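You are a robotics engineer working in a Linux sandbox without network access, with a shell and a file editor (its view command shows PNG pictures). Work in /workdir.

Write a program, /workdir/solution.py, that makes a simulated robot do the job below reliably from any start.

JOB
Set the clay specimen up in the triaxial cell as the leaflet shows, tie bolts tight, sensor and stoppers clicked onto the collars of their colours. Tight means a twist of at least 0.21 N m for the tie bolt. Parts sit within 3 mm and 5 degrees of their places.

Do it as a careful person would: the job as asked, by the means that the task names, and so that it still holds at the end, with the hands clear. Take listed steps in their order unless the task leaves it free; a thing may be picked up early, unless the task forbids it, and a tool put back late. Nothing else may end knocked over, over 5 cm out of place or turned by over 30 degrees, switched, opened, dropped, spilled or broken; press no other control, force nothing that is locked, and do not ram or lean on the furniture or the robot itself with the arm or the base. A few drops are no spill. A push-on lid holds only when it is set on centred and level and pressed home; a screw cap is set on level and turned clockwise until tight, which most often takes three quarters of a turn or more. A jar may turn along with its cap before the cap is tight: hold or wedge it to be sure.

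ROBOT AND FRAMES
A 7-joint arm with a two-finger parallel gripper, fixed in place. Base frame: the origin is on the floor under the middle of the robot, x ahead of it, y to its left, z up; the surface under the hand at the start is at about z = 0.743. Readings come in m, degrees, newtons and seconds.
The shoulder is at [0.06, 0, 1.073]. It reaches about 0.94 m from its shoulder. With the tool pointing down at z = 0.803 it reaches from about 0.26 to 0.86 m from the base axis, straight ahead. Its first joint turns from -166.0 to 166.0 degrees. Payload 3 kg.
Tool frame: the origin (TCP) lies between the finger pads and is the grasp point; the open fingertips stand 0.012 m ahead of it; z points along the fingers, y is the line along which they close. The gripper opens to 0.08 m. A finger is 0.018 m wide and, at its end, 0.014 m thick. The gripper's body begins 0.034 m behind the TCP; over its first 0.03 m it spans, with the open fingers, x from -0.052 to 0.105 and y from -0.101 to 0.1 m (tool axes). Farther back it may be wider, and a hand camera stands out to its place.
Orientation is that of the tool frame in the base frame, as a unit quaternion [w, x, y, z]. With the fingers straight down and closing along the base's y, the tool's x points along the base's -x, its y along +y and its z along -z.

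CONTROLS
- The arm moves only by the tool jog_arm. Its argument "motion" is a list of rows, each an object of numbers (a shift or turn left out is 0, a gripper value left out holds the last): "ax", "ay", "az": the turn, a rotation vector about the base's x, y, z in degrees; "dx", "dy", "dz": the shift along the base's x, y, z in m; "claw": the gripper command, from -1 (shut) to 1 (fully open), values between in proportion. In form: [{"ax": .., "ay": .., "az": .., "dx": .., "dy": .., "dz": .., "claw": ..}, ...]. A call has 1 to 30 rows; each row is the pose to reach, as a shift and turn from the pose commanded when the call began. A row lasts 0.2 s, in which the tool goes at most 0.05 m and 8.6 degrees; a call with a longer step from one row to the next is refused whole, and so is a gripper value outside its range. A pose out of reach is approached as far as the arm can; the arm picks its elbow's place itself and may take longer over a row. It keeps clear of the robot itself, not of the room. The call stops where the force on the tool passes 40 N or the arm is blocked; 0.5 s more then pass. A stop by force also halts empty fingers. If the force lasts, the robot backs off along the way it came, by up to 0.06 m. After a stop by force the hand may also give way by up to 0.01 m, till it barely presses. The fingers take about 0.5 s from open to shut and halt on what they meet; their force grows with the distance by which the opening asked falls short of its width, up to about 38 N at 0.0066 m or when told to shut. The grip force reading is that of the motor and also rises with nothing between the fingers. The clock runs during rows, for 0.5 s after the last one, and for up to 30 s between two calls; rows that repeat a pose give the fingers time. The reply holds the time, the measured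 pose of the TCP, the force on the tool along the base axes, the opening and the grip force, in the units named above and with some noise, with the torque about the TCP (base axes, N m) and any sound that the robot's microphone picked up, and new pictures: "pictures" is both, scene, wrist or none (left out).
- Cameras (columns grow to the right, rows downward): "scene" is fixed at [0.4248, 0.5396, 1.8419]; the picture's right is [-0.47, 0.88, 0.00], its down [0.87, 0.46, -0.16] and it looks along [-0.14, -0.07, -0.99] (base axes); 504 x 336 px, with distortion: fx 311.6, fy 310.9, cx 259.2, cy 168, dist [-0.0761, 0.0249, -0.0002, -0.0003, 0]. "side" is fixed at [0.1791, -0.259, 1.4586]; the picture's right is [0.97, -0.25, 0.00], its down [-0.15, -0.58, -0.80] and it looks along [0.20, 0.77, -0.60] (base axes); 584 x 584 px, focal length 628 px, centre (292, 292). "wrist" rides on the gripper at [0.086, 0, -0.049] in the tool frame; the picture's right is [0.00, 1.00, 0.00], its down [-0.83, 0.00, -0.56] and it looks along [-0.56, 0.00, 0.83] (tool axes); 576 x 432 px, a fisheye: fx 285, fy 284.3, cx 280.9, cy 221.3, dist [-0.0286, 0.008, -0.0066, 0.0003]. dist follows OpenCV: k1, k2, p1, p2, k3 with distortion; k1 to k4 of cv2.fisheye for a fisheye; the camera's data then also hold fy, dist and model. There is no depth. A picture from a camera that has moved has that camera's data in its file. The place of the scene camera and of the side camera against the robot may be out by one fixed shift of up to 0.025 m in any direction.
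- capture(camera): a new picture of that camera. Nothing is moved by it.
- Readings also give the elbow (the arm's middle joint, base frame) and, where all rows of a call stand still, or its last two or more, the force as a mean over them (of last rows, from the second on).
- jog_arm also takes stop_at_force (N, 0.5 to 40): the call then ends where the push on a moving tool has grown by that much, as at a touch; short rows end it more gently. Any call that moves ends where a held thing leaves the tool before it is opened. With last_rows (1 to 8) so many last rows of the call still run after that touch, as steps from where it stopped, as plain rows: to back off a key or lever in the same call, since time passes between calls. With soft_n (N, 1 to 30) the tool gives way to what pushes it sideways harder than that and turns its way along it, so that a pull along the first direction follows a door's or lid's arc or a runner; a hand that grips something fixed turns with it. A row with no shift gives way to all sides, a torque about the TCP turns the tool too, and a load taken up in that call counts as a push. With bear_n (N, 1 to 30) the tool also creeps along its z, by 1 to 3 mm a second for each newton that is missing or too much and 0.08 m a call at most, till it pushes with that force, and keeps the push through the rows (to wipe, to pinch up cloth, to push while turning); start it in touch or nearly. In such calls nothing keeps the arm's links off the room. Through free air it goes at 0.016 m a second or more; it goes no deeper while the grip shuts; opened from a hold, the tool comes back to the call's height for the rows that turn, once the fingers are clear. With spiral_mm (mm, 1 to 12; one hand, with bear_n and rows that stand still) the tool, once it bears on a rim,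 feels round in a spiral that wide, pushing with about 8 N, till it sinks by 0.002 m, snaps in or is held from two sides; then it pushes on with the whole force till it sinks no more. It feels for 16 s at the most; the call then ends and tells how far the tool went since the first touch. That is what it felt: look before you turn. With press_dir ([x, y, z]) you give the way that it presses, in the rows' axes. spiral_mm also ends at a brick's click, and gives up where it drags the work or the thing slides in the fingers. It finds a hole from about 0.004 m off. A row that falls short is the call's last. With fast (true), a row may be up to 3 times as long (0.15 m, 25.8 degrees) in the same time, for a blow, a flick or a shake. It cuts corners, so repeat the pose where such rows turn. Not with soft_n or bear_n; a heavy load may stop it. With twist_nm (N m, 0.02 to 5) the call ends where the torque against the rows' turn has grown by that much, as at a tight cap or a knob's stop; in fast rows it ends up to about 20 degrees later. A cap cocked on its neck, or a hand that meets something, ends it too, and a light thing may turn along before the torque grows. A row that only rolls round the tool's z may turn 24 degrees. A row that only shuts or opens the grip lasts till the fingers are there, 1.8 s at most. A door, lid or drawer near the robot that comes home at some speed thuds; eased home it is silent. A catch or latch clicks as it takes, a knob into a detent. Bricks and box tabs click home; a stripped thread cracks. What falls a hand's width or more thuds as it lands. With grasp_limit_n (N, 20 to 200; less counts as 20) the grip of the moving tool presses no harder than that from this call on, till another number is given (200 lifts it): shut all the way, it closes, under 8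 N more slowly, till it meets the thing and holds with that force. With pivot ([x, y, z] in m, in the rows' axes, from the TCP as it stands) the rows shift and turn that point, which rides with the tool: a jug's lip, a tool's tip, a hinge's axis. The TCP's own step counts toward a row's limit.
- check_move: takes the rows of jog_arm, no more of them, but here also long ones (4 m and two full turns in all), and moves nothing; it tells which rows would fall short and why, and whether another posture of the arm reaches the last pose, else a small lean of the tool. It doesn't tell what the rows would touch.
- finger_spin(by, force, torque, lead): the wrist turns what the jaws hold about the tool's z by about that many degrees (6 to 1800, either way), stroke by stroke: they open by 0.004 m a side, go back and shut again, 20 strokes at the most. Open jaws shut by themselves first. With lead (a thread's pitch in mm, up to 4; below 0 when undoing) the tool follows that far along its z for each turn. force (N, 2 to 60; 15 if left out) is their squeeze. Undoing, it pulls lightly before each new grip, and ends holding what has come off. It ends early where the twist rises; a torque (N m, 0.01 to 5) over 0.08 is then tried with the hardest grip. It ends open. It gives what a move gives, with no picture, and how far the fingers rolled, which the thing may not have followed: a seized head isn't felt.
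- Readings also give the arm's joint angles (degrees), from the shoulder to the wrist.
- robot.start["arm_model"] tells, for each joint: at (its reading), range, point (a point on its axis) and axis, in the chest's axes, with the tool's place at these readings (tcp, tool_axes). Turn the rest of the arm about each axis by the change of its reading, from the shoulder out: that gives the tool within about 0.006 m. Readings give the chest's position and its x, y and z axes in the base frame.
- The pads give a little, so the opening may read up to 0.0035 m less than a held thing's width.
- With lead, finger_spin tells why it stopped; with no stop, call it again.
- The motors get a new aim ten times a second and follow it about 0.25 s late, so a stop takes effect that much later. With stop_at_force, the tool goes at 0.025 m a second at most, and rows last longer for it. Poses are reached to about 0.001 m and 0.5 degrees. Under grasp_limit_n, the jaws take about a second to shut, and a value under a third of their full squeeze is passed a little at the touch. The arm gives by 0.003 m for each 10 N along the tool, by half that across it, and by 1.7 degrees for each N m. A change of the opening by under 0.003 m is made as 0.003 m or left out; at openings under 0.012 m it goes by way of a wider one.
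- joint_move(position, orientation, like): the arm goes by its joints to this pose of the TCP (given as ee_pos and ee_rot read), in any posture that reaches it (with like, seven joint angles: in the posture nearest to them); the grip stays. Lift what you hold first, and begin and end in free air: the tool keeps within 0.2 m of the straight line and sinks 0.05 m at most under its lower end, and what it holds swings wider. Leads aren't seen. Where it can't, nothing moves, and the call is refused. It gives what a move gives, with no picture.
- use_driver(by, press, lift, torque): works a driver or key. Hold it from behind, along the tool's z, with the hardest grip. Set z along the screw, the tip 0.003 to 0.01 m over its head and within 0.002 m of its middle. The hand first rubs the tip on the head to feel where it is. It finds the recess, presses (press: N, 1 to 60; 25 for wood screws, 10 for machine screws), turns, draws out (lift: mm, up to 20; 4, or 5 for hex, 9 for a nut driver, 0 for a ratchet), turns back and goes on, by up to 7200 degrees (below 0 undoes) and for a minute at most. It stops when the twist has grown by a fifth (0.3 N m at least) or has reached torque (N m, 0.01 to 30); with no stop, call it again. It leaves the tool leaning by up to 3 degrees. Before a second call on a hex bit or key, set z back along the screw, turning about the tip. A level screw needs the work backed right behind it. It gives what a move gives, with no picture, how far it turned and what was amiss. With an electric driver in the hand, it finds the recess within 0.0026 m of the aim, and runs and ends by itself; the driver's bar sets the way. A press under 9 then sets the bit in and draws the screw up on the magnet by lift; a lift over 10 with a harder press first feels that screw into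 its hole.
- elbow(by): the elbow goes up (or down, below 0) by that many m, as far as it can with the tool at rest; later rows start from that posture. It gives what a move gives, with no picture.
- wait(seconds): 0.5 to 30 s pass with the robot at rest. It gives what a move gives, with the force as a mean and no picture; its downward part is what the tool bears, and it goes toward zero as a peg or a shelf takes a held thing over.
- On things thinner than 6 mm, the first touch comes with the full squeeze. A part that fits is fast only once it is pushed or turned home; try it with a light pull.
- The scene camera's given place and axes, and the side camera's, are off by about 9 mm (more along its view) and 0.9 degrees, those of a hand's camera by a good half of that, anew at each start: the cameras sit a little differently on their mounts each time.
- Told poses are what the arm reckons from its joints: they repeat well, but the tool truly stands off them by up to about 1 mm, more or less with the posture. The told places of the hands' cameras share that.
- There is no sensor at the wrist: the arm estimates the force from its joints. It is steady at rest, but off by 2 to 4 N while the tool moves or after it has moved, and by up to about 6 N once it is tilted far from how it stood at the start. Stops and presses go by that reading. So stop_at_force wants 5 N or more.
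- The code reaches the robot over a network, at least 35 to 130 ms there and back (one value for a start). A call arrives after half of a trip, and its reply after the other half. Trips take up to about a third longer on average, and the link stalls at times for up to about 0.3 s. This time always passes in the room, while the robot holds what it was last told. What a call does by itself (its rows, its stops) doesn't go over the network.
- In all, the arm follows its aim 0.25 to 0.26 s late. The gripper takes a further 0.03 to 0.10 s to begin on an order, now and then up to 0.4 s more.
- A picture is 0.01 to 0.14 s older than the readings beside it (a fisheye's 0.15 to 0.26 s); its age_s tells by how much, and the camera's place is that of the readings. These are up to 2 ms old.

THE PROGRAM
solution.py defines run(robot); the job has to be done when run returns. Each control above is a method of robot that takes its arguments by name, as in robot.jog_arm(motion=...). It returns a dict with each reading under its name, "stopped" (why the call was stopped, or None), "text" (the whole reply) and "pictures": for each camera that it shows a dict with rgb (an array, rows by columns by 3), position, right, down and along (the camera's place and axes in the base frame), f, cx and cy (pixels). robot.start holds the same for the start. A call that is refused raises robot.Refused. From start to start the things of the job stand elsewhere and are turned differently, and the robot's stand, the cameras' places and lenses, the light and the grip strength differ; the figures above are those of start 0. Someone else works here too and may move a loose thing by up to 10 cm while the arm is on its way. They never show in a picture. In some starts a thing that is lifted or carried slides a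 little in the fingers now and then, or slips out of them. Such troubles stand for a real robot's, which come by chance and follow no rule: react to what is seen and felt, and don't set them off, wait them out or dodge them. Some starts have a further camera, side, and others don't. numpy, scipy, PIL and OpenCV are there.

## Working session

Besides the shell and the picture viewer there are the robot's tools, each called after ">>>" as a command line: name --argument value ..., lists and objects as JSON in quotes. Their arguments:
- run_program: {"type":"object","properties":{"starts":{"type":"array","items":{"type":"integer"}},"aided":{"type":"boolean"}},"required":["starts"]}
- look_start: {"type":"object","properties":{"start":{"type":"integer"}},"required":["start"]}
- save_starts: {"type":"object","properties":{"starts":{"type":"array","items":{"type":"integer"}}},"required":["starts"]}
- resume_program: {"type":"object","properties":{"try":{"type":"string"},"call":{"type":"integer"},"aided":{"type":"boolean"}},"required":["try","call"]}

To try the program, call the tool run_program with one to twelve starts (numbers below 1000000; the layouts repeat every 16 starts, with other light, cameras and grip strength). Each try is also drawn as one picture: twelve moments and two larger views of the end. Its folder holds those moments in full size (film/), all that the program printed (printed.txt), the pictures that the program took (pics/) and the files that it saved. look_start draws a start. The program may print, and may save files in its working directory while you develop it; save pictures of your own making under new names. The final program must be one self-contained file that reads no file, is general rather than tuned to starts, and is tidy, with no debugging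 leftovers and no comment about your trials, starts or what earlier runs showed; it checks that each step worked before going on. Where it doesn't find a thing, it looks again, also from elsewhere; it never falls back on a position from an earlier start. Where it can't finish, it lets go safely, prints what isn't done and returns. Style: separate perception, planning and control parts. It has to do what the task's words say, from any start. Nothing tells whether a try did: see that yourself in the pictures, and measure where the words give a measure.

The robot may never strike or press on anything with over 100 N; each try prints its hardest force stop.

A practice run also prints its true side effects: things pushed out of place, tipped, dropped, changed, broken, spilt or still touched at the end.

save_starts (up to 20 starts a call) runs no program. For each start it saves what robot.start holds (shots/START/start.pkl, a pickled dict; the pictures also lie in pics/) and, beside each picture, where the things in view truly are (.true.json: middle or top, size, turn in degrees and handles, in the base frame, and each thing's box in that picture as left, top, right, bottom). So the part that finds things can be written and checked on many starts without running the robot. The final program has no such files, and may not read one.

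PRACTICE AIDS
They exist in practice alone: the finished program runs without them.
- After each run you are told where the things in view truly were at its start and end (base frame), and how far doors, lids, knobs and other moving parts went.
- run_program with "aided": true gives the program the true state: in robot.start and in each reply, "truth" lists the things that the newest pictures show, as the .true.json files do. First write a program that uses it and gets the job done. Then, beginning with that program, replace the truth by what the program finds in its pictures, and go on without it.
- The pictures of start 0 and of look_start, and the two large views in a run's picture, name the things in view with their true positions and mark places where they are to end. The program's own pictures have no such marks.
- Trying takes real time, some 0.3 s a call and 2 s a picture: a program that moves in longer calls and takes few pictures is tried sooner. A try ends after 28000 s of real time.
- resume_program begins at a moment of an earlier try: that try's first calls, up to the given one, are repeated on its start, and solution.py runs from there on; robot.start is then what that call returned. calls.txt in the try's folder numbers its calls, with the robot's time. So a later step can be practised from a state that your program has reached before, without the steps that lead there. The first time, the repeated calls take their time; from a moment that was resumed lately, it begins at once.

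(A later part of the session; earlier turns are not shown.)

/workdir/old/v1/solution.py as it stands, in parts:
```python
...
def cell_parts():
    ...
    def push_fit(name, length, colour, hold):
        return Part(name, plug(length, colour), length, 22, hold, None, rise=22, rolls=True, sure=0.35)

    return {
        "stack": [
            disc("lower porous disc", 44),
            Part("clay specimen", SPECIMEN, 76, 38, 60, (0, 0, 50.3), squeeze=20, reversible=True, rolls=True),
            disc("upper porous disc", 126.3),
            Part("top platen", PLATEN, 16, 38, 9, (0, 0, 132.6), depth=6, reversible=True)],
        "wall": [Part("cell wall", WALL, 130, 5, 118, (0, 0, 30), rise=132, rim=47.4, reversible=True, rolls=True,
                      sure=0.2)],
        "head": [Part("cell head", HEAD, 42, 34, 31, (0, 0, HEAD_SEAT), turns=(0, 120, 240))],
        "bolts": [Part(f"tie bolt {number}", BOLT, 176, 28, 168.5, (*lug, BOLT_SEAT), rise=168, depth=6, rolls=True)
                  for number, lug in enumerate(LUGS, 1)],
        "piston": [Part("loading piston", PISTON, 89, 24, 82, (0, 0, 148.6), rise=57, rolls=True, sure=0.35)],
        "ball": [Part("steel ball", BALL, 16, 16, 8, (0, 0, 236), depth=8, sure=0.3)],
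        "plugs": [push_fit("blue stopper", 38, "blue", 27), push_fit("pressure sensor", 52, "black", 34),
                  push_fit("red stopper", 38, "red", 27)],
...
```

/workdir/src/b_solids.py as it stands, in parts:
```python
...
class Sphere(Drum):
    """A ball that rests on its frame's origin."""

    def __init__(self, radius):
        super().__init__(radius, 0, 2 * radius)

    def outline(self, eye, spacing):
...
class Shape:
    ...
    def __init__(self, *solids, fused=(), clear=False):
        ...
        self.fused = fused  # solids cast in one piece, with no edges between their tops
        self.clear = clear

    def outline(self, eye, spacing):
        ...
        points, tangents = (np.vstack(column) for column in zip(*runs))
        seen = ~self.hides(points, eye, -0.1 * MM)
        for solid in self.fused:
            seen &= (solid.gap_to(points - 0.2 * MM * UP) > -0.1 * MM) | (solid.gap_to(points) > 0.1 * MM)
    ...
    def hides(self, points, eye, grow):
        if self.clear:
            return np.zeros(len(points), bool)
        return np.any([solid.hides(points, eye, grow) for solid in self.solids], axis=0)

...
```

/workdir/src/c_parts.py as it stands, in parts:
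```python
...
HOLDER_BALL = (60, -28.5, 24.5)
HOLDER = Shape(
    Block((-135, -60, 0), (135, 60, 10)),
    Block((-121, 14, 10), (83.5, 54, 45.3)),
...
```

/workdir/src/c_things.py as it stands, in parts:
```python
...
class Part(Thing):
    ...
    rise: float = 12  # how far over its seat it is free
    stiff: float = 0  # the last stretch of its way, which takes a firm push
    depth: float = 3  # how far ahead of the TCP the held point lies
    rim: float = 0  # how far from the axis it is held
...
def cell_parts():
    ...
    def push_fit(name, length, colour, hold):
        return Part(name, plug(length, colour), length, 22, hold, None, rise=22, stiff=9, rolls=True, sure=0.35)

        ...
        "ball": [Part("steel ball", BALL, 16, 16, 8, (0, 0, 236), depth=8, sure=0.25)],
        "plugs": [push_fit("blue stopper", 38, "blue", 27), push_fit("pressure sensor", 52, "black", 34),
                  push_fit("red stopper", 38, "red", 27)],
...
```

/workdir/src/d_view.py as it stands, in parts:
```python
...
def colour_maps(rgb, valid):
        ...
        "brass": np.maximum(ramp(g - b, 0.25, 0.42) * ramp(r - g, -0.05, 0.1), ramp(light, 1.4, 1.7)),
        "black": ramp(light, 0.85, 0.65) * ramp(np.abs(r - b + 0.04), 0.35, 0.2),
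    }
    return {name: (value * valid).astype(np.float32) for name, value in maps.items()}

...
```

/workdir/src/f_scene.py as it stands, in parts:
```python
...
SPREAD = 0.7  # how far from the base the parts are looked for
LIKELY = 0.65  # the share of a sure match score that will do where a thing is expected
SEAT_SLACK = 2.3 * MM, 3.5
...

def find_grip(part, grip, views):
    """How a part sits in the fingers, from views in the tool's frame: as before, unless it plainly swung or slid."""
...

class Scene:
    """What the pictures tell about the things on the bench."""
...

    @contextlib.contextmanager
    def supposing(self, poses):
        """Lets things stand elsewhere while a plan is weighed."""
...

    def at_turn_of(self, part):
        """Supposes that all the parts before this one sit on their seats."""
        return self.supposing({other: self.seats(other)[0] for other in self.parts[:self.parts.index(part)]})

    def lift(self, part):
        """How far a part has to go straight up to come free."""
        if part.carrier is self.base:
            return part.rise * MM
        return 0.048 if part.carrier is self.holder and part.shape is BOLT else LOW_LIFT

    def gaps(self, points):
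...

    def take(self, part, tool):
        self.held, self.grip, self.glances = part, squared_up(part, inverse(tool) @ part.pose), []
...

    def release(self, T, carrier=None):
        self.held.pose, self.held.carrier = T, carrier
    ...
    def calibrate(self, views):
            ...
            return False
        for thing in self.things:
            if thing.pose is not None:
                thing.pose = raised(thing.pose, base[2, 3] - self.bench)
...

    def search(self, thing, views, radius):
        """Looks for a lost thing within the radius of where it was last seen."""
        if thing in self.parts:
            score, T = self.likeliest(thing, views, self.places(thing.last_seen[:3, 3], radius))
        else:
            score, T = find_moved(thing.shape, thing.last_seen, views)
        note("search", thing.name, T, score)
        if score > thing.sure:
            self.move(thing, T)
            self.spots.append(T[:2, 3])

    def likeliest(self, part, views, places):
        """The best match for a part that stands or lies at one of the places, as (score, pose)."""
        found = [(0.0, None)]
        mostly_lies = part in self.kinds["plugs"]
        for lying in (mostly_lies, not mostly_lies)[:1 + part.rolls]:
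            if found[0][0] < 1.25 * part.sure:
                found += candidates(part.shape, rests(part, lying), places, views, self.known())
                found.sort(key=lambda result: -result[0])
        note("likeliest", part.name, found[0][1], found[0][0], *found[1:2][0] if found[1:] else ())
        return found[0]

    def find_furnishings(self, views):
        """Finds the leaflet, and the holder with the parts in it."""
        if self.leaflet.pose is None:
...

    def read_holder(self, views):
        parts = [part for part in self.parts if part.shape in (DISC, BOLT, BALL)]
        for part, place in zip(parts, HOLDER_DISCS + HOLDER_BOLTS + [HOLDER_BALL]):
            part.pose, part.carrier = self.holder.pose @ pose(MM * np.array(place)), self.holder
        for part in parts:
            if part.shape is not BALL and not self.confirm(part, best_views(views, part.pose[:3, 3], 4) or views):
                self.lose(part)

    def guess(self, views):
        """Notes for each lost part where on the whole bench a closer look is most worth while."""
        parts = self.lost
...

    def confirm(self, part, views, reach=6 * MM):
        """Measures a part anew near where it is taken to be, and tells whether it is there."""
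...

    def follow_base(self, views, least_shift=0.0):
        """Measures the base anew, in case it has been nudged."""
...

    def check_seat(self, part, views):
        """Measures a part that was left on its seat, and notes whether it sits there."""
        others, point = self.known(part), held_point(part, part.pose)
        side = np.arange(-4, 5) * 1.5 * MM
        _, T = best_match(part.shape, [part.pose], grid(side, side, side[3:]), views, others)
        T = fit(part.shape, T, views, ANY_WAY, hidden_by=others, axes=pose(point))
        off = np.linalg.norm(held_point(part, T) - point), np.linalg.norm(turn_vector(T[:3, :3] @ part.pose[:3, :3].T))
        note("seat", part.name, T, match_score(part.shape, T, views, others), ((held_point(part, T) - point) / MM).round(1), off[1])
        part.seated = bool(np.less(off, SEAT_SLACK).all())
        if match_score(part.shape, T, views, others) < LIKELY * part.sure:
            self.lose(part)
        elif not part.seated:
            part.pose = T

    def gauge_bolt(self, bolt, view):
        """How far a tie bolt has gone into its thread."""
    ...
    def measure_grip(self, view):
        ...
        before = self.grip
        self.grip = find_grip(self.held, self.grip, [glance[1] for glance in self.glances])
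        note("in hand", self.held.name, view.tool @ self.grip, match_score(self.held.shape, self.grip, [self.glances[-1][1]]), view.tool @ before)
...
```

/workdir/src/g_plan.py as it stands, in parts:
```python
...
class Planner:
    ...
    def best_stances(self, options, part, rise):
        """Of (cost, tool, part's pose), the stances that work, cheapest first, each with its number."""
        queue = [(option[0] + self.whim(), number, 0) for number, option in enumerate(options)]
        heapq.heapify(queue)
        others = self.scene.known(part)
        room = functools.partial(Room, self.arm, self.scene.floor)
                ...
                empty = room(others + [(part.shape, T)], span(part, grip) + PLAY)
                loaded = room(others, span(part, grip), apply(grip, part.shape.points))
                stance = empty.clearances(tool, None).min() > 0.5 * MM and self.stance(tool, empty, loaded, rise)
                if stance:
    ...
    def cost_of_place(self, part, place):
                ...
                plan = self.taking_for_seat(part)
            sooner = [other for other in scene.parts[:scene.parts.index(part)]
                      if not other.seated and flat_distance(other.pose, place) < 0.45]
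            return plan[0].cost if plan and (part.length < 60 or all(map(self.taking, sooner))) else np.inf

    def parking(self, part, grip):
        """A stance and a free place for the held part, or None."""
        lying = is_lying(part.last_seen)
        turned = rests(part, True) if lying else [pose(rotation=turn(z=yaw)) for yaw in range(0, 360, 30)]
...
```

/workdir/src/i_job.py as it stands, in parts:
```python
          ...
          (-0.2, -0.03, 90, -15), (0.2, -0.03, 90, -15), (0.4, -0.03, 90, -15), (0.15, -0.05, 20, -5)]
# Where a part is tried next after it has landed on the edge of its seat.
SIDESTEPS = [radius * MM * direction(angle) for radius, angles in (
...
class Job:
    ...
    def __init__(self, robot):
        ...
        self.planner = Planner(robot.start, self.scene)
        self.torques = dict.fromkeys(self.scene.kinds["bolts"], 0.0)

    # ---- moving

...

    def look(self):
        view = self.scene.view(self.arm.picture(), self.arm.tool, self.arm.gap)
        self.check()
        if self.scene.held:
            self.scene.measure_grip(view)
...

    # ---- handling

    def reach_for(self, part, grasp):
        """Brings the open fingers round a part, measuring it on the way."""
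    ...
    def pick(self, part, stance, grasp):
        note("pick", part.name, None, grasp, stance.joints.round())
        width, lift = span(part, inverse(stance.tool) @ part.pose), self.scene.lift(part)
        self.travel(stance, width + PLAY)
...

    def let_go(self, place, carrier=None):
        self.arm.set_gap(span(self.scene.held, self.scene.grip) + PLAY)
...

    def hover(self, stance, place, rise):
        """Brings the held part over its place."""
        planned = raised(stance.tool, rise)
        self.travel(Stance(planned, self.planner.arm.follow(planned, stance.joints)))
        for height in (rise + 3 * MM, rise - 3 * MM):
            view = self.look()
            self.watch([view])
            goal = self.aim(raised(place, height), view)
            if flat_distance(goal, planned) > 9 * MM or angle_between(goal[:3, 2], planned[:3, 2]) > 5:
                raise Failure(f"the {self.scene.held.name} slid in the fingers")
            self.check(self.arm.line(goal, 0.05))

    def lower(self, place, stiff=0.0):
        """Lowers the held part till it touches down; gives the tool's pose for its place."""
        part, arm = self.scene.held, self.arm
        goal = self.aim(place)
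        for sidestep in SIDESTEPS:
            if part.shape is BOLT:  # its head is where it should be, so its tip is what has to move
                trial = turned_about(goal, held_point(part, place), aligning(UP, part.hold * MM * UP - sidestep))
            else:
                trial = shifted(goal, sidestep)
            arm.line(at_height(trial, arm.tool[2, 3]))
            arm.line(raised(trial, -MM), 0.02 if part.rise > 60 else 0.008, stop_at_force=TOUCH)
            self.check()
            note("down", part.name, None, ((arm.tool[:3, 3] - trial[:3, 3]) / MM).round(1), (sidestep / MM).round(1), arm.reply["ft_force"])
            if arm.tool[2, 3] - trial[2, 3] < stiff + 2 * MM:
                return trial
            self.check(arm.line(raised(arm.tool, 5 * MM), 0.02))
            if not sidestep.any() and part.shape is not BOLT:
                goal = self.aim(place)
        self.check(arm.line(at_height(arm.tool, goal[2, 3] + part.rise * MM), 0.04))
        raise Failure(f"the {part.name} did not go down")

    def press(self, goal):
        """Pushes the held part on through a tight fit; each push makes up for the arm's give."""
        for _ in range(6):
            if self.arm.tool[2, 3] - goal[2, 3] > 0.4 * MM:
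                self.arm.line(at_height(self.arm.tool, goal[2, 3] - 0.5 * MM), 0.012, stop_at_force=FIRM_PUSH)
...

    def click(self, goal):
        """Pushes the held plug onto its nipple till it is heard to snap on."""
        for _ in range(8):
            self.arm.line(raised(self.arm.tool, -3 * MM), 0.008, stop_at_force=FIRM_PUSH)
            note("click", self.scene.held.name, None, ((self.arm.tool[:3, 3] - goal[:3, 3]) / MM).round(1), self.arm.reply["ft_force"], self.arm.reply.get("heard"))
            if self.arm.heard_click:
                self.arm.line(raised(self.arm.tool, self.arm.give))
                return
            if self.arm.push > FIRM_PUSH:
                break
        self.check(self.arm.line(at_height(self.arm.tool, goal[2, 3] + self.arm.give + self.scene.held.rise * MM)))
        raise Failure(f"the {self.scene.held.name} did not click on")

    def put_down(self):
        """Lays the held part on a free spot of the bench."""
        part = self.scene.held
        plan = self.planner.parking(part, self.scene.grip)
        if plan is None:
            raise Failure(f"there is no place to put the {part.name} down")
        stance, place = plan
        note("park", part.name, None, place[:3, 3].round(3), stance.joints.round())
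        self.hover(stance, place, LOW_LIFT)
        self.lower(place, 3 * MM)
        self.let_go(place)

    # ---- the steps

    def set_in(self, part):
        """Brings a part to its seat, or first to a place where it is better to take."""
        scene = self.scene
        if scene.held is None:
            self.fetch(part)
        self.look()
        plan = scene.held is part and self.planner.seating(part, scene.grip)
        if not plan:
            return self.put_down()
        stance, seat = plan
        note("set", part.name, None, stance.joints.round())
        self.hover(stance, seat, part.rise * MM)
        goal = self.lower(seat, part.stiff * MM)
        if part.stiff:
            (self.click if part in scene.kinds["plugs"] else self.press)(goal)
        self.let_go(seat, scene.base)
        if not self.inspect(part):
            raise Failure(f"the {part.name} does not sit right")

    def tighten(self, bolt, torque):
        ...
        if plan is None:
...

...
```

```bash
cd /workdir && mkdir -p old/v3 && cp src/*.py old/v3/ && cat > /tmp/e1.py <<'E'
from ed import *
# wall hides others
sub('b_','''        seen = ~self.hides(points, eye, -0.1 * MM)
''','''        seen = self.clear | ~self.hides(points, eye, -0.1 * MM)
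''')
sub('b_','''        if self.clear:
            return np.zeros(len(points), bool)
''','')
sub('b_','''        self.clear = clear
''','''        self.clear = clear  # its own far edges show through it
''')
# holder places
sub('c_parts','''HOLDER = Shape(
''','''HOLDER_PLACES = {DISC: HOLDER_DISCS, BOLT: HOLDER_BOLTS, BALL: [HOLDER_BALL]}
HOLDER = Shape(
''')
sub('c_things','''    stiff: float = 0  # the last stretch of its way, which takes a firm push
''','''    lip: float = 5  # a touch higher over its seat than this means that it has landed on an edge
''')
block('c_things','''        return Part(name, plug(''','''        "plugs":''','''        return Part(name, plug(length, colour), length, 22, hold, None, rise=22, rolls=True, sure=0.35)

    return {
        "stack": [
            disc("lower porous disc", 44),
            Part("clay specimen", SPECIMEN, 76, 38, 60, (0, 0, 50.3), squeeze=20, reversible=True, rolls=True),
            disc("upper porous disc", 126.3),
            Part("top platen", PLATEN, 16, 38, 9, (0, 0, 132.6), depth=6, reversible=True)],
        "wall": [Part("cell wall", WALL, 130, 5, 118, (0, 0, 30), rise=132, lip=2.2, rim=47.4, reversible=True,
                      rolls=True, sure=0.2)],
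        "head": [Part("cell head", HEAD, 42, 34, 31, (0, 0, 156), lip=2.6, turns=(0, 120, 240))],
        "bolts": [Part(f"tie bolt {number}", BOLT, 176, 28, 168.5, (*lug, 26), rise=154, lip=2.3, depth=6, rolls=True,
                       sure=0.5) for number, lug in enumerate(LUGS, 1)],
        "piston": [Part("loading piston", PISTON, 89, 24, 82, (0, 0, 148.6), rise=57, lip=47.2, rolls=True, sure=0.35)],
        "ball": [Part("steel ball", BALL, 16, 16, 8, (0, 0, 236), depth=8, sure=0.25)],
''')
# in-hand fit
block('f_','def find_grip(','class Scene:','''def find_grip(part, grip, views, down):
    """How a part sits in the fingers, from views in the tool's frame, in which `down` is given too.

    One camera hardly tells how far off the part is, so it is taken to slide downward unless it plainly went otherwise.
    """
    pads = pose(part.depth * MM * UP, aligning(UP, down * (1, 0, 1)))
    swing_shows = part.shape is not BALL and not is_by_ends(grip)
    swings = steps_about_zero(40 * swing_shows, np.degrees(MM / part.shape.radius))
    spacing = MM + part.shape.radius / 100

    def evidence(T, shifts, seen_in):
        found, shown = map(sum, zip(*(edge_support(part.shape, T, shifts, view, (), spacing) for view in seen_in)))
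        return found - 0.7 * part.sure * shown

    def fitted(T, sideways):
        slack = (max(sideways / 3, 0.06), 0.3, 3, 2 if part.rim else 0.5, 2, 2)
        T = fit(part.shape, T, views, slack, (4, 3, 2, 1.5, 1, 1), axes=pads)
        return float(evidence(T, np.zeros((1, 3)), views)[0]), T

    merit, grip = fitted(grip, 0)
    for sideways, seen_in, lead in ((0, views, 0.2), (9, views[-1:], 0.4)):
        shifts = MM * grid(steps_about_zero(sideways, 1), [0], np.arange(-5, 16)) @ pads[:3, :3].T
        swung = [turned_about(grip, pads[:3, 3], turn(y=angle)) for angle in swings]
        table = np.array([evidence(T, shifts, seen_in) for T in swung])
        row, column = np.unravel_index(table.argmax(), table.shape)
        other_merit, other = fitted(shifted(swung[row], shifts[column]), sideways)
        note("grip", part.name, None, merit, other_merit, ((other[:3, 3] - grip[:3, 3]) / MM).round(1), angle_between(other[:3, 2], grip[:3, 2]))
        if other_merit > merit + lead * abs(other_merit):
            merit, grip = other_merit, other
    return grip


''')
sub('f_','''        self.grip = find_grip(self.held, self.grip, [glance[1] for glance in self.glances])''','''        self.grip = find_grip(self.held, self.grip, [glance[1] for glance in self.glances], -view.tool[2, :3])''')
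block('f_','    def take(self, part, tool):','    def release(','''    def take(self, part, view):
        """Notes that the fingers have shut on a part, which may have shifted it on its support."""
        grip = squared_up(part, inverse(view.tool) @ part.pose)
        level = pose(part.depth * MM * UP, aligning(UP, -view.tool[2, :3] * (1, 0, 1)))
        self.held, self.glances = part, []
        self.lose(part)
        self.grip = fit(part.shape, grip, [view.carried_to(np.eye(4), self.known())], (3, 0.3, 0.06, 0.5, 2, 2),
                        (4, 3, 2, 1.5, 1, 1), axes=level)
        note("in hand", part.name, view.tool @ self.grip, -1.0, view.tool @ grip)

''')
sub('f_','''    def at_turn_of(self, part):
        """Supposes that all the parts before this one sit on their seats."""
        return self.supposing({other: self.seats(other)[0] for other in self.parts[:self.parts.index(part)]})

    def lift(self, part):
        """How far a part has to go straight up to come free."""
        if part.carrier is self.base:
            return part.rise * MM
        return 0.048 if part.carrier is self.holder and part.shape is BOLT else LOW_LIFT
''','''    def before(self, part):
        return self.parts[:self.parts.index(part)]

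    def at_turn_of(self, part):
        """Supposes that all the parts before this one sit on their seats."""
        return self.supposing({other: self.seats(other)[0] for other in self.before(part)})

    def lift(self, part, carrier):
        """How far a part has to go straight up to come free."""
        if carrier is self.base:
            return part.rise * MM
        return 0.048 if carrier is self.holder and part.shape is BOLT else LOW_LIFT
''')
sub('f_','''    @contextlib.contextmanager
''','''    def nests(self, part):
        """The empty places for a part in the holder."""
        nests = [self.holder.pose @ pose(MM * np.array(place)) for place in HOLDER_PLACES.get(part.shape, ())]
        return [nest for nest in nests if all(distance(nest, T) > 10 * MM for _, T in self.known())]

    @contextlib.contextmanager
''')
block('f_','    def search(self, thing, views, radius):','    def likeliest(','''    def search(self, thing, views, radius):
        """Looks for a lost thing within the radius of where it was last seen."""
        if thing in self.parts:
            found = [(*self.measure_near(thing, T, views), carrier) for T, carrier in self.haunts(thing)
                     if flat_distance(T, thing.last_seen) < radius]
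            if not any(score > PLAIN for score, _, _ in found):
                found.append((*self.likeliest(thing, views, self.places(thing.last_seen[:3, 3], radius)), None))
        else:
            found = [(*find_moved(thing.shape, thing.last_seen, views), None)]
        score, T, carrier = max(found, key=lambda result: result[0])
        note("search", thing.name, T, score, carrier and carrier.name, [round(f[0], 2) for f in found])
        if score > thing.sure:
            self.move(thing, T)
            thing.carrier = carrier
            self.spots.append(T[:2, 3])

    def haunts(self, part):
        """The places off the bench into which a part may have fallen, as (pose, carrier)."""
        haunts = [(nest, self.holder) for nest in self.nests(part)]
        if part.seat and all(other.seated for other in self.before(part)):
            haunts.append((raised(self.seats(part)[0], max(part.lip - 5, 0) * MM), self.base))
        return haunts

''')
sub('f_','''LIKELY = 0.65''','''PLAIN = 0.65  # a match score that leaves no doubt
LIKELY = 0.65''')
block('f_','    def read_holder(self, views):','    def guess(','''    def read_holder(self, views):
        parts = [part for part in self.parts if part.shape in HOLDER_PLACES]
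        for part in parts:
            part.pose, part.carrier = self.nests(part)[0], self.holder
        for part in parts:
            near = best_views(views, part.pose[:3, 3], 4) or views
            if part.shape is not BALL and not self.confirm(part, near, near):
                self.lose(part)

''')
sub('f_','''        for thing in self.things:
            if thing.pose is None or thing.carrier is self.base or thing.shape is BALL:''','''        for thing in [self.base] if self.held else self.things:
            if thing.pose is None or thing.carrier is self.base or thing.shape is BALL:''')
block('f_','    def confirm(','    def follow_base(','''    def confirm(self, part, views, proofs, reach=6 * MM):
        """Measures a part anew near where it is taken to be, and tells whether the proofs show it there."""
        others = self.known(part)
        _, T = best_match(part.shape, [part.pose], square_of_shifts(reach, MM), views, others)
        upright = (20, 20, 1 if part.shape is BALL else 0.1, FIXED, FIXED, 10)
        T = fit(part.shape, T, views, LEANING if part.shape is BOLT and part.carrier else upright, hidden_by=others)
        score = match_score(part.shape, T, proofs, others)
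        note("confirm", part.name, T, score)
        if score > LIKELY * part.sure:
            part.pose = T
        return score > LIKELY * part.sure

    def measure_near(self, part, near, views):
        """The best match for a part that is a few millimetres off a pose in any way, as (score, pose)."""
        others, side = self.known(part), steps_about_zero(6 * MM, 1.5 * MM)
        _, T = best_match(part.shape, [near], grid(side, side, side[3:]), views, others)
        T = fit(part.shape, T, views, ANY_WAY, hidden_by=others, axes=pose(held_point(part, near)))
        return match_score(part.shape, T, views, others), T

''')
block('f_','    def check_seat(','    def gauge_bolt(','''    def check_seat(self, part, views):
        """Measures a part that was left on its seat, and notes whether it sits there."""
        score, T = self.measure_near(part, part.pose, views)
        shift, twist = held_point(part, T) - held_point(part, part.pose), turn_vector(T[:3, :3] @ part.pose[:3, :3].T)
        note("seat", part.name, T, score, (shift / MM).round(1), np.linalg.norm(twist))
        part.seated = bool((np.linalg.norm([shift, twist], axis=1) < SEAT_SLACK).all())
        if score < LIKELY * part.sure:
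            self.lose(part)
        elif not part.seated:
            part.pose = T

''')
# planning
sub('g_','''                loaded = room(others, span(part, grip), apply(grip, part.shape.points))
''','''                loaded = room(others, span(part, grip), apply(grip, part.shape.points)) if rise else empty
''')
sub('g_','''        """Of (cost, tool, part's pose), the stances that work, cheapest first, each with its number."""''','''        """Of (cost, tool, part's pose), the stances that work, cheapest first, each with its number.

        With no rise, the part is not carried.
        """''')
sub('g_','self.scene.lift(part)','self.scene.lift(part, part.carrier)',2)
sub('g_','''            sooner = [other for other in scene.parts[:scene.parts.index(part)]
                      if not other.seated and flat_distance(other.pose, place) < 0.45]''','''            sooner = [other for other in scene.before(part)
                      if not other.seated and flat_distance(other.pose, place) < 0.45]''')
sub('g_','''    def parking(self, part, grip):
        """A stance and a free place for the held part, or None."""
''','''    def nesting(self, part, grip):
        """A stance and a place in the holder for the held part, or None."""
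        places = [nest @ pose(rotation=turn(z=yaw)) for nest in self.scene.nests(part) for yaw in part.turns]
        return next(self.settings(part, grip, places, self.scene.lift(part, self.scene.holder)), None)

    def parking(self, part, grip):
        """A stance and a free place on the bench for the held part, or None."""
''')
# job
block('i_','# Where a part is tried next','TORQUES','''# Where a part is tried after it has landed on an edge: millimetres, and the angle to the camera's line of sight.
SIDESTEPS = [(far, angle + back) for far, angle in ((0, 0), (1.7, 0), (3.4, 0), (1.7, 60), (1.7, 120),
                                                    (3, 30), (3, 90), (3, 150)) for back in (0, 180)]
''')
sub('i_','''        self.torques = dict.fromkeys(self.scene.kinds["bolts"], 0.0)
''','''        self.torques = dict.fromkeys(self.scene.kinds["bolts"], 0.0)
        self.in_doubt = False  # whether something has happened that may have upset the cell
''')
sub('i_','''    def look(self):
        view = self.scene.view(self.arm.picture(), self.arm.tool, self.arm.gap)
        self.check()
''','''    def view(self):
        return self.scene.view(self.arm.picture(), self.arm.tool, self.arm.gap)

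    def look(self):
        view = self.view()
        self.check()
''')
sub('i_','''    # ---- handling
''','''    def check_cell(self):
        """Inspects the parts that rest loosely on the cell, from the top down to one that still sits right."""
        if self.scene.held:
            self.put_down()
        for part in reversed(self.scene.before(self.scene.kinds["plugs"][0])):
            if part.seated and (part.shape is BOLT or self.inspect(part)):
                break
        self.in_doubt = False

    # ---- handling
''')
block('i_','    def reach_for(','    def let_go(','''    def reach_for(self, part, grasp, views):
        """Brings the open fingers round a part, measuring it on the way."""
        for reach in (6 * MM, 2 * MM):
            views = views + [self.look()]
            if not self.scene.confirm(part, views, views[-1:], reach):
                self.give_up_on([part])
            self.watch(views[-1:])
            self.check(self.arm.line(self.planner.grasp_pose(part, grasp), stop_at_force=10))

    def pick(self, part, stance, grasp, views):
        note("pick", part.name, None, grasp, stance.joints.round())
        width, lift = span(part, inverse(stance.tool) @ part.pose), self.scene.lift(part, part.carrier)
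        self.travel(stance, width + PLAY)
        self.reach_for(part, grasp, views)
        self.arm.shut(part.squeeze)
        note("gap", part.name, None, self.arm.gap, self.arm.reply["gripper_force"])
        if not self.arm.holds(width):
            self.arm.set_gap(width + PLAY)
            self.give_up_on([part])
        self.scene.take(part, self.view())
        self.check(self.arm.line(raised(self.arm.tool, lift), 0.04))

    def fetch(self, due):
        """Takes the part that is due, or one that has to make room, after a look at all round it."""
        part, stance, grasp = self.planner.next_pick(due)
        point, others = held_point(part, part.pose), self.scene.known(part)
        self.watch(self.look_at(point, [grasp.yaw], 0, 0.26, others))
        sides = (-90, 90) if part.shape is BALL else ()  # it is too small for its size to tell how far off it is
        self.pick(part, stance, grasp, self.look_at(point, grasp.yaw + np.array(sides), 0, 0.14, others))

''')
block('i_','    def hover(','    def press(','''    def hover(self, stance, place, rise):
        """Brings the held part over its place; tells whether it still sits in the fingers as was planned."""
        planned = raised(stance.tool, rise)
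        self.travel(Stance(planned, self.planner.arm.follow(planned, stance.joints)))
        for height in (rise + 3 * MM, rise - 3 * MM):
            view = self.look()
            self.watch([view])
            goal = self.aim(raised(place, height), view)
            if flat_distance(goal, planned) > 9 * MM or angle_between(goal[:3, 2], planned[:3, 2]) > 5:
                note("slid", self.scene.held.name, None, flat_distance(goal, planned), angle_between(goal[:3, 2], planned[:3, 2]))
                return False
            self.check(self.arm.line(goal, 0.05))
        return True

    def lower(self, place, lip):
        """Lowers the held part till it touches down; gives the tool's pose for its place."""
        part, arm = self.scene.held, self.arm
        goal = self.aim(place)
        for far, angle in SIDESTEPS:
            sidestep = far * MM * direction(heading(goal[:3, 1]) + 90 + angle)
            if part.shape is BOLT:  # its head is where it should be, so its tip is what has to move
                trial = turned_about(goal, held_point(part, place), aligning(UP, part.hold * MM * UP - sidestep))
            else:
                trial = shifted(goal, sidestep)
            arm.line(at_height(trial, arm.tool[2, 3]))
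            arm.line(raised(trial, -MM), 0.02 if part.rise > 60 else 0.008, stop_at_force=TOUCH)
            self.check()
            note("down", part.name, None, ((arm.tool[:3, 3] - trial[:3, 3]) / MM).round(1), (sidestep / MM).round(1), arm.reply["ft_force"])
            if arm.tool[2, 3] - trial[2, 3] < lip:
                return trial
            self.check(arm.line(raised(arm.tool, 5 * MM), 0.02))
            if not far and part.shape is not BOLT:
                goal = self.aim(place)
        self.check(arm.line(at_height(arm.tool, goal[2, 3] + part.rise * MM), 0.04))
        raise Failure(f"the {part.name} did not go down")

''')
block('i_','    def put_down(','    def tighten(','''    def put_down(self):
        """Puts the held part back in the holder, or on a free spot of the bench."""
        scene, part = self.scene, self.scene.held
        for _ in range(3):
            nesting = self.planner.nesting(part, scene.grip)
            plan, carrier = (nesting, scene.holder) if nesting else (self.planner.parking(part, scene.grip), None)
            note("park", part.name, None, plan and plan[1][:3, 3].round(3), plan and plan[0].joints.round())
            if plan and self.hover(*plan, scene.lift(part, carrier)):
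                self.lower(plan[1], 5 * MM)
                return self.let_go(plan[1], carrier)
        raise Failure(f"there is no place to put the {part.name} down")

    # ---- the steps

    def set_in(self, part):
        """Brings a part to its seat, or first to a place where it is better to take."""
        if self.scene.held is None:
            self.fetch(part)
        self.look()
        plan = self.scene.held is part and self.planner.seating(part, self.scene.grip)
        note("set", part.name, None, plan and plan[0].joints.round())
        if not plan:
            self.put_down()
        elif self.hover(*plan, part.rise * MM):
            self.seat(part, plan[1])

    def seat(self, part, place):
        goal = self.lower(place, part.lip * MM)
        if part in self.scene.kinds["plugs"]:
            self.click(goal)
        elif part.shape is PISTON:
            self.press(goal)
        self.let_go(place, self.scene.base)
        if not self.inspect(part):
            raise Failure(f"the {part.name} does not sit right")
        self.in_doubt = part is self.scene.parts[-1]

''')
sub('i_','range(0, 360, 15)], LOW_LIFT), None)','range(0, 360, 15)], 0.0), None)')
sub('i_','''        for kind, parts in self.scene.kinds.items():
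''','''        if self.in_doubt:
            steps.append(("check the cell", self.check_cell))
        for kind, parts in self.scene.kinds.items():
''')
sub('i_','''                setbacks[words] += 1
''','''                setbacks[words] += 1
                self.in_doubt = True
''')
E
python3 /tmp/e1.py 2>&1 | tail -3; PYTHONPATH=. python3 /tmp/e1.py && cat /tmp/lint.py
```

```text
Traceback (most recent call last):
  File "/tmp/e1.py", line 3, in <module>
    sub('b_','''        seen = ~self.hides(points, eye, -0.1 * MM)
    ~~~^^^^^^^^^^^^^^^^^^^^^^^^^^^^^^^^^^^^^^^^^^^^^^^^^^^^^^^^^^^
  File "/workdir/ed.py", line 4, in sub
    assert s.count(old)>=1 and (n==0 or s.count(old)==n),(f,old,s.count(old))
           ^^^^^^^^^^^^^^^^^^^^^^^^^^^^^^^^^^^^^^^^^^^^^
AssertionError: ('/workdir/src/b_solids.py', '        seen = ~self.hides(points, eye, -0.1 * MM)\n', 0)
```

```bash
cd /workdir && ./mk.sh rec.py && python3 /tmp/lint.py; grep -n "in_doubt" src/i_job.py; grep -n "stiff" src/*.py
```

```text
undefined STATE 2168
25:        self.in_doubt = False  # whether something has happened that may have upset the cell
185:        self.in_doubt = False
319:        self.in_doubt = part is self.scene.parts[-1]
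344:        if self.in_doubt:
368:                self.in_doubt = True
```

```bash
cd /workdir && cat > /tmp/e2.py <<'E'
from ed import *
block('i_','    def click(','    def put_down(','''    def click(self, goal):
        """Pushes the held plug onto its nipple till it is heard to snap on."""
        for _ in range(8):
            if not self.arm.heard_click and self.arm.push < FIRM_PUSH:
                self.arm.line(raised(self.arm.tool, -3 * MM), 0.008, stop_at_force=FIRM_PUSH)
                note("click", self.scene.held.name, None, ((self.arm.tool[:3, 3] - goal[:3, 3]) / MM).round(1), self.arm.reply["ft_force"], self.arm.reply.get("heard"))
        if not self.arm.heard_click:
            self.check(self.arm.line(at_height(self.arm.tool, goal[2, 3] + self.arm.give + self.scene.held.rise * MM)))
            raise Failure(f"the {self.scene.held.name} did not click on")
        self.arm.line(raised(self.arm.tool, self.arm.give))

''')
block('i_','    def do(self):','    def clear_away(','''    def do(self):
        tries, setbacks = collections.Counter(), collections.Counter()
        while steps := self.steps_left():
            words, action = steps[0]
            if tries[words, len(steps)] == MOST_TRIES:
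                raise Failure(f"{MOST_TRIES} tries to {words} failed")
            self.planner.variety = setbacks[words]
            tries[words, len(steps)] += 1
            note("step", words, None, _dump(self))
            try:
                self.find_lost()
                action()
            except Failure as failure:
                setbacks[words] += 1
                self.in_doubt = True
                print(f"Setback while trying to {words}: {failure}.")
                note("setback", words, None, str(failure))

''')
E
python3 /tmp/e2.py; ./mk.sh rec.py && python3 /tmp/lint.py; cat > /tmp/n1.py <<'E'
exec(open('/tmp/ld.py').read())
j,S,P,L,N=session('020_start2',249)
W=wrist_calls(L); vs=[mkview(S,L[c][2]) for c in W if 249<c<=257]
b=P['tie bolt 1']; print(b.pose,len(vs)); t=time.time(); S.search(b,vs,0.2); print(NOTES[-1][3:],terr(b.name,b.pose,vs[-1].truth),tilt(b.pose),time.time()-t)
# phantoms: each stack part against views taken before it was set
for d in('020_start1','020_start2','020_start6','020_start9'):
    j,S,P,L,N=session(d,0); W=wrist_calls(L)
    for c,n in [(c,n) for c,ns in N.items() for n in ns if n[0]=='step' and n[1].startswith('set')]:
        if not any(m[0] in('seat','cal') for m in N[c]): continue
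        _restore(j,n[3][0]); p=P[n[1][8:-3]]; vs=[mkview(S,L[k][2]) for k in W if k<=c and k>c-12][-3 if 'lower' in p.name else -2:]
        S.lose(p); out=[]
        for T,car in S.haunts(p):
            if car is S.base: s,T2=S.measure_near(p,T,vs); print(d,p.name,round(s,2),((T2-T)[:3,3]/MM).round(1))
E
python3 /tmp/n1.py
```

```text
undefined STATE 2166
None 3
(0.8242395646725557, 'parts holder', [0.82]) [0.396 0.264 0.082] 2.827998306682571 0.08350896835327148
020_start1 lower porous disc 0.34 [-0.7  0.2 -4.7]
020_start1 clay specimen 0.05 [-0.1  0.7  2. ]
020_start1 upper porous disc 0.89 [-0.5  0.9 -5.4]
020_start1 top platen 0.06 [-7.  -6.6 -2.6]
020_start1 cell wall 0.01 [-3.2 -5.  -3.7]
020_start1 cell head 0.02 [ 5.2 -0.1  5.3]
020_start1 tie bolt 1 0.06 [9.4 3.5 5.4]
020_start1 tie bolt 2 0.05 [ 0.2 -1.4  1.2]
020_start1 tie bolt 3 0.09 [-4.9  2.4  2.3]
020_start1 steel ball 0.57 [-3.3  0.7 -2.1]
020_start1 blue stopper 0.58 [ 1.3 -1.2 -4.8]
020_start1 pressure sensor 0.23 [-3.6  1.7  1.2]
020_start1 red stopper 0.11 [-7.2 -2.8 -3.1]
020_start2 lower porous disc 0.27 [3.4 1.4 7.5]
020_start2 clay specimen 0.04 [ 1.  -1.5  3.1]
020_start2 upper porous disc 0.0 [-0.7 -0.2 -5.4]
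020_start2 top platen 0.1 [-0.5  0.4  0.5]
020_start2 cell wall 0.15 [6.4 4.3 7.7]
020_start2 cell head 0.03 [2.6 3.5 2.4]
020_start2 tie bolt 1 0.03 [ 1.1  1.  -0.4]
020_start6 lower porous disc 0.36 [-1.1  0.4 -4.5]
020_start6 clay specimen 0.02 [-3.8  3.5 -1.8]
020_start6 upper porous disc 0.8 [-0.7  0.9 -4.3]
020_start6 top platen 0.07 [-4.8 -5.3  1.3]
020_start6 cell wall 0.02 [-0.1  6.9 -2.1]
020_start9 lower porous disc 0.22 [4.4 2.7 6.3]
020_start9 clay specimen 0.0 [5.6 3.9 3.8]
020_start9 upper porous disc 0.76 [-0.5  1.4 -5.2]
020_start9 top platen 0.05 [-0.3  0.8  0.7]
020_start9 cell wall -0.04 [ 2.1 -5.5 -2.4]
020_start9 cell head 0.02 [ 5.9  0.1 -1.5]
020_start9 tie bolt 1 0.04 [-4.3 -1.  -0.6]
020_start9 tie bolt 2 0.05 [ 1.1 -2.4  0.5]
020_start9 tie bolt 3 0.08 [-5.3 -2.5  1.1]
```

```bash
cd /workdir && cat > /tmp/b4.py <<'E'
exec(open('/tmp/ld.py').read())
j,S,P,L,N=session('020_start1',521)
W=wrist_calls(L); ims=[]; b=P['steel ball']
cs=[c for c in W if 446<c<=452]+[c for c in W if 514<c<=521]
for c in cs:
    v=mkview(S,L[c][2]); ims.append(crop(v,held_point(b,b.pose),[],4,(35,35)))
for c in cs:
    v=mkview(S,L[c][2]); ims.append(crop(v,held_point(b,b.pose),[(BALL,b.pose)],4,(35,35)))
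    print(c,match_score(BALL,b.pose,[v],S.known(b)))
sheet(ims,4,'a')
E
python3 /tmp/b4.py
```

```text
450 0.4457571730693787
452 0.21819309007368246
519 0.6026351728706743
521 0.23313540813190795
```

View /workdir/tmp/a.png

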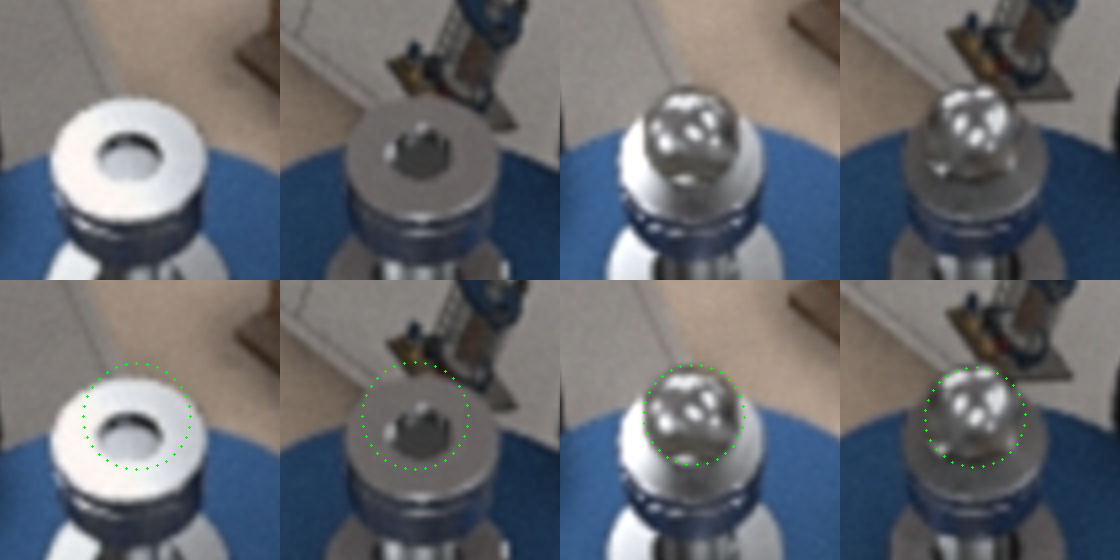

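```bash
cd /workdir && cat > /tmp/e3.py <<'E'
from ed import *
sub('d_','''        "black": ramp(light, 0.85, 0.65) * ramp(np.abs(r - b + 0.04), 0.35, 0.2),
''','''        "black": ramp(light, 0.85, 0.65) * ramp(np.abs(r - b + 0.04), 0.35, 0.2),
        "glint": ramp(cv2.dilate(cv2.morphologyEx(light, cv2.MORPH_TOPHAT, np.ones((7, 7))), None), 0.25, 0.5),
''')
sub('b_','''        super().__init__(radius, 0, 2 * radius)
''','''        super().__init__(radius, 0, 2 * radius, colour="glint")

    def core(self):
        """Points near the top, where the lamps are mirrored."""
        return self.ring(0.25 * self.radius, 1.45 * self.radius, 1.0)[0]
''')
sub('b_','"""A ball that rests','"""A polished ball that rests')
sub('c_things','depth=8, sure=0.25','depth=8, sure=0.33')
sub('f_','''        return match_score(part.shape, T, views, others), T

    def follow_base''','''        sunk = T[2, 3] < near[2, 3] - 3 * MM  # then it is the support that matches
        return 0.0 if sunk else match_score(part.shape, T, views, others), T

    def follow_base''')
E
python3 /tmp/e3.py; cat > /tmp/b5.py <<'E'
exec(open('/tmp/ld.py').read())
j,S,P,L,N=session('020_start1',521)
W=wrist_calls(L); b=P['steel ball']
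for cs in ([450,452],[519,521]):
    vs=[mkview(S,L[c][2]) for c in cs]; print(S.measure_near(b,b.pose,vs)[0],[colour_scores(BALL,b.pose,np.zeros((1,3)),v) for v in vs])
for c in (454,457,459):
    v=mkview(S,L[c][2]); print(c,colour_scores(BALL,truepose([x for x in v.truth if x['name']=='steel ball'][0]),np.zeros((1,3)),v))
for d in runs(17)[:12]:
    try: j,S,P,L,N=session(d,-1)
    except Exception as e: print(d,e); continue
    W=wrist_calls(L); b=P['steel ball']; vs=[mkview(S,L[c][2]) for c in W[:8]]; T0=b.pose
    if T0 is None: continue
    S.lose(b); t=time.time()
    s,T=S.measure_near(b,T0,best_views(vs,T0[:3,3],3))
    s2,T2=S.likeliest(b,vs,S.places(S.base.pose[:3,3],SPREAD))
    print(d,round(s,2),((T-T0)[:3,3]/MM).round(1),[round(float(colour_scores(BALL,T0,np.zeros((1,3)),v)[0]),2) for v in best_views(vs,T0[:3,3],3)],'false',round(s2,2),T2 is not None and ((T2-T0)[:3,3]/MM).round(),round(time.time()-t))
E
python3 /tmp/b5.py
```

```text
0.17337979864317443 [array([0.045], dtype=float32), array([0.006], dtype=float32)]
0.4304285672624198 [array([0.73], dtype=float32), array([0.852], dtype=float32)]
454 [0.427]
457 [0.645]
459 [0.386]
/workdir/runs/017_start0 0.22 [-1.6 -0.3 -0.8] [0.97, 0.65, 0.94] false 0.01 [-346.  145.  -14.] 1
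/workdir/runs/017_start1 0.19 [ 2.5 -1.   4.8] [0.97, 0.58, 0.13] false 0.01 [-61. 422. -14.] 1
/workdir/runs/017_start2 0.34 [ 1.1  1.5 -0.9] [0.57, 0.8, 0.0] false 0.17 [-149.   65.  -25.] 1
/workdir/runs/017_start3 0.32 [-1.2 -3.   1. ] [1.0, 0.74, 0.09] false 0.03 [ 13.  -7. -14.] 1
/workdir/runs/017_start4 0.34 [-1.2  0.8  0.5] [0.88, 0.28, 0.03] false 0.03 [-98.  90. -14.] 1
/workdir/runs/017_start5 0.12 [2.5 3.8 2.4] [0.99, 0.99, 0.2] false 0.25 [-416.  -47.  -24.] 1
/workdir/runs/017_start6 0.0 [-1.5  0.9 -3.8] [0.8, 0.06, 0.0] false 0.01 [163. 194. -24.] 1
/workdir/runs/017_start7 0.32 [-2.5 -1.6 -0.2] [0.88, 0.89, 1.0] false 0.13 [  9.  -6. -14.] 1
/workdir/runs/017_start8 0.08 [3.1 2.8 4.4] [0.99, 0.88, 0.54] false 0.26 [-301.   56.  -24.] 1
/workdir/runs/017_start9 0.34 [-1.4 -1.6  2. ] [1.0, 0.99, 0.75] false 0.08 [ 17.  -6. -14.] 1
/workdir/runs/017_start10 0.0 [ 1.1  0.2 -3.1] [0.93, 0.93, 0.01] false 0.04 [109. 380. -14.] 1
/workdir/runs/017_start11 0.16 [-1.2 -1.3 -2.5] [0.72, 0.57, 0.0] false 0.0 [-277.  277.  -14.] 1
```

```bash
cd /workdir && ./mk.sh rec.py && python3 /tmp/lint.py; nproc; free -g | head -2; df -h /workdir | tail -1; du -sh runs
```

```text
undefined STATE 2172
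2
               total        used        free      shared  buff/cache   available
Mem:               3           0           2           0           0           3
/dev/vda        252G  3.4G   78G   5% /
1.9G	runs
```

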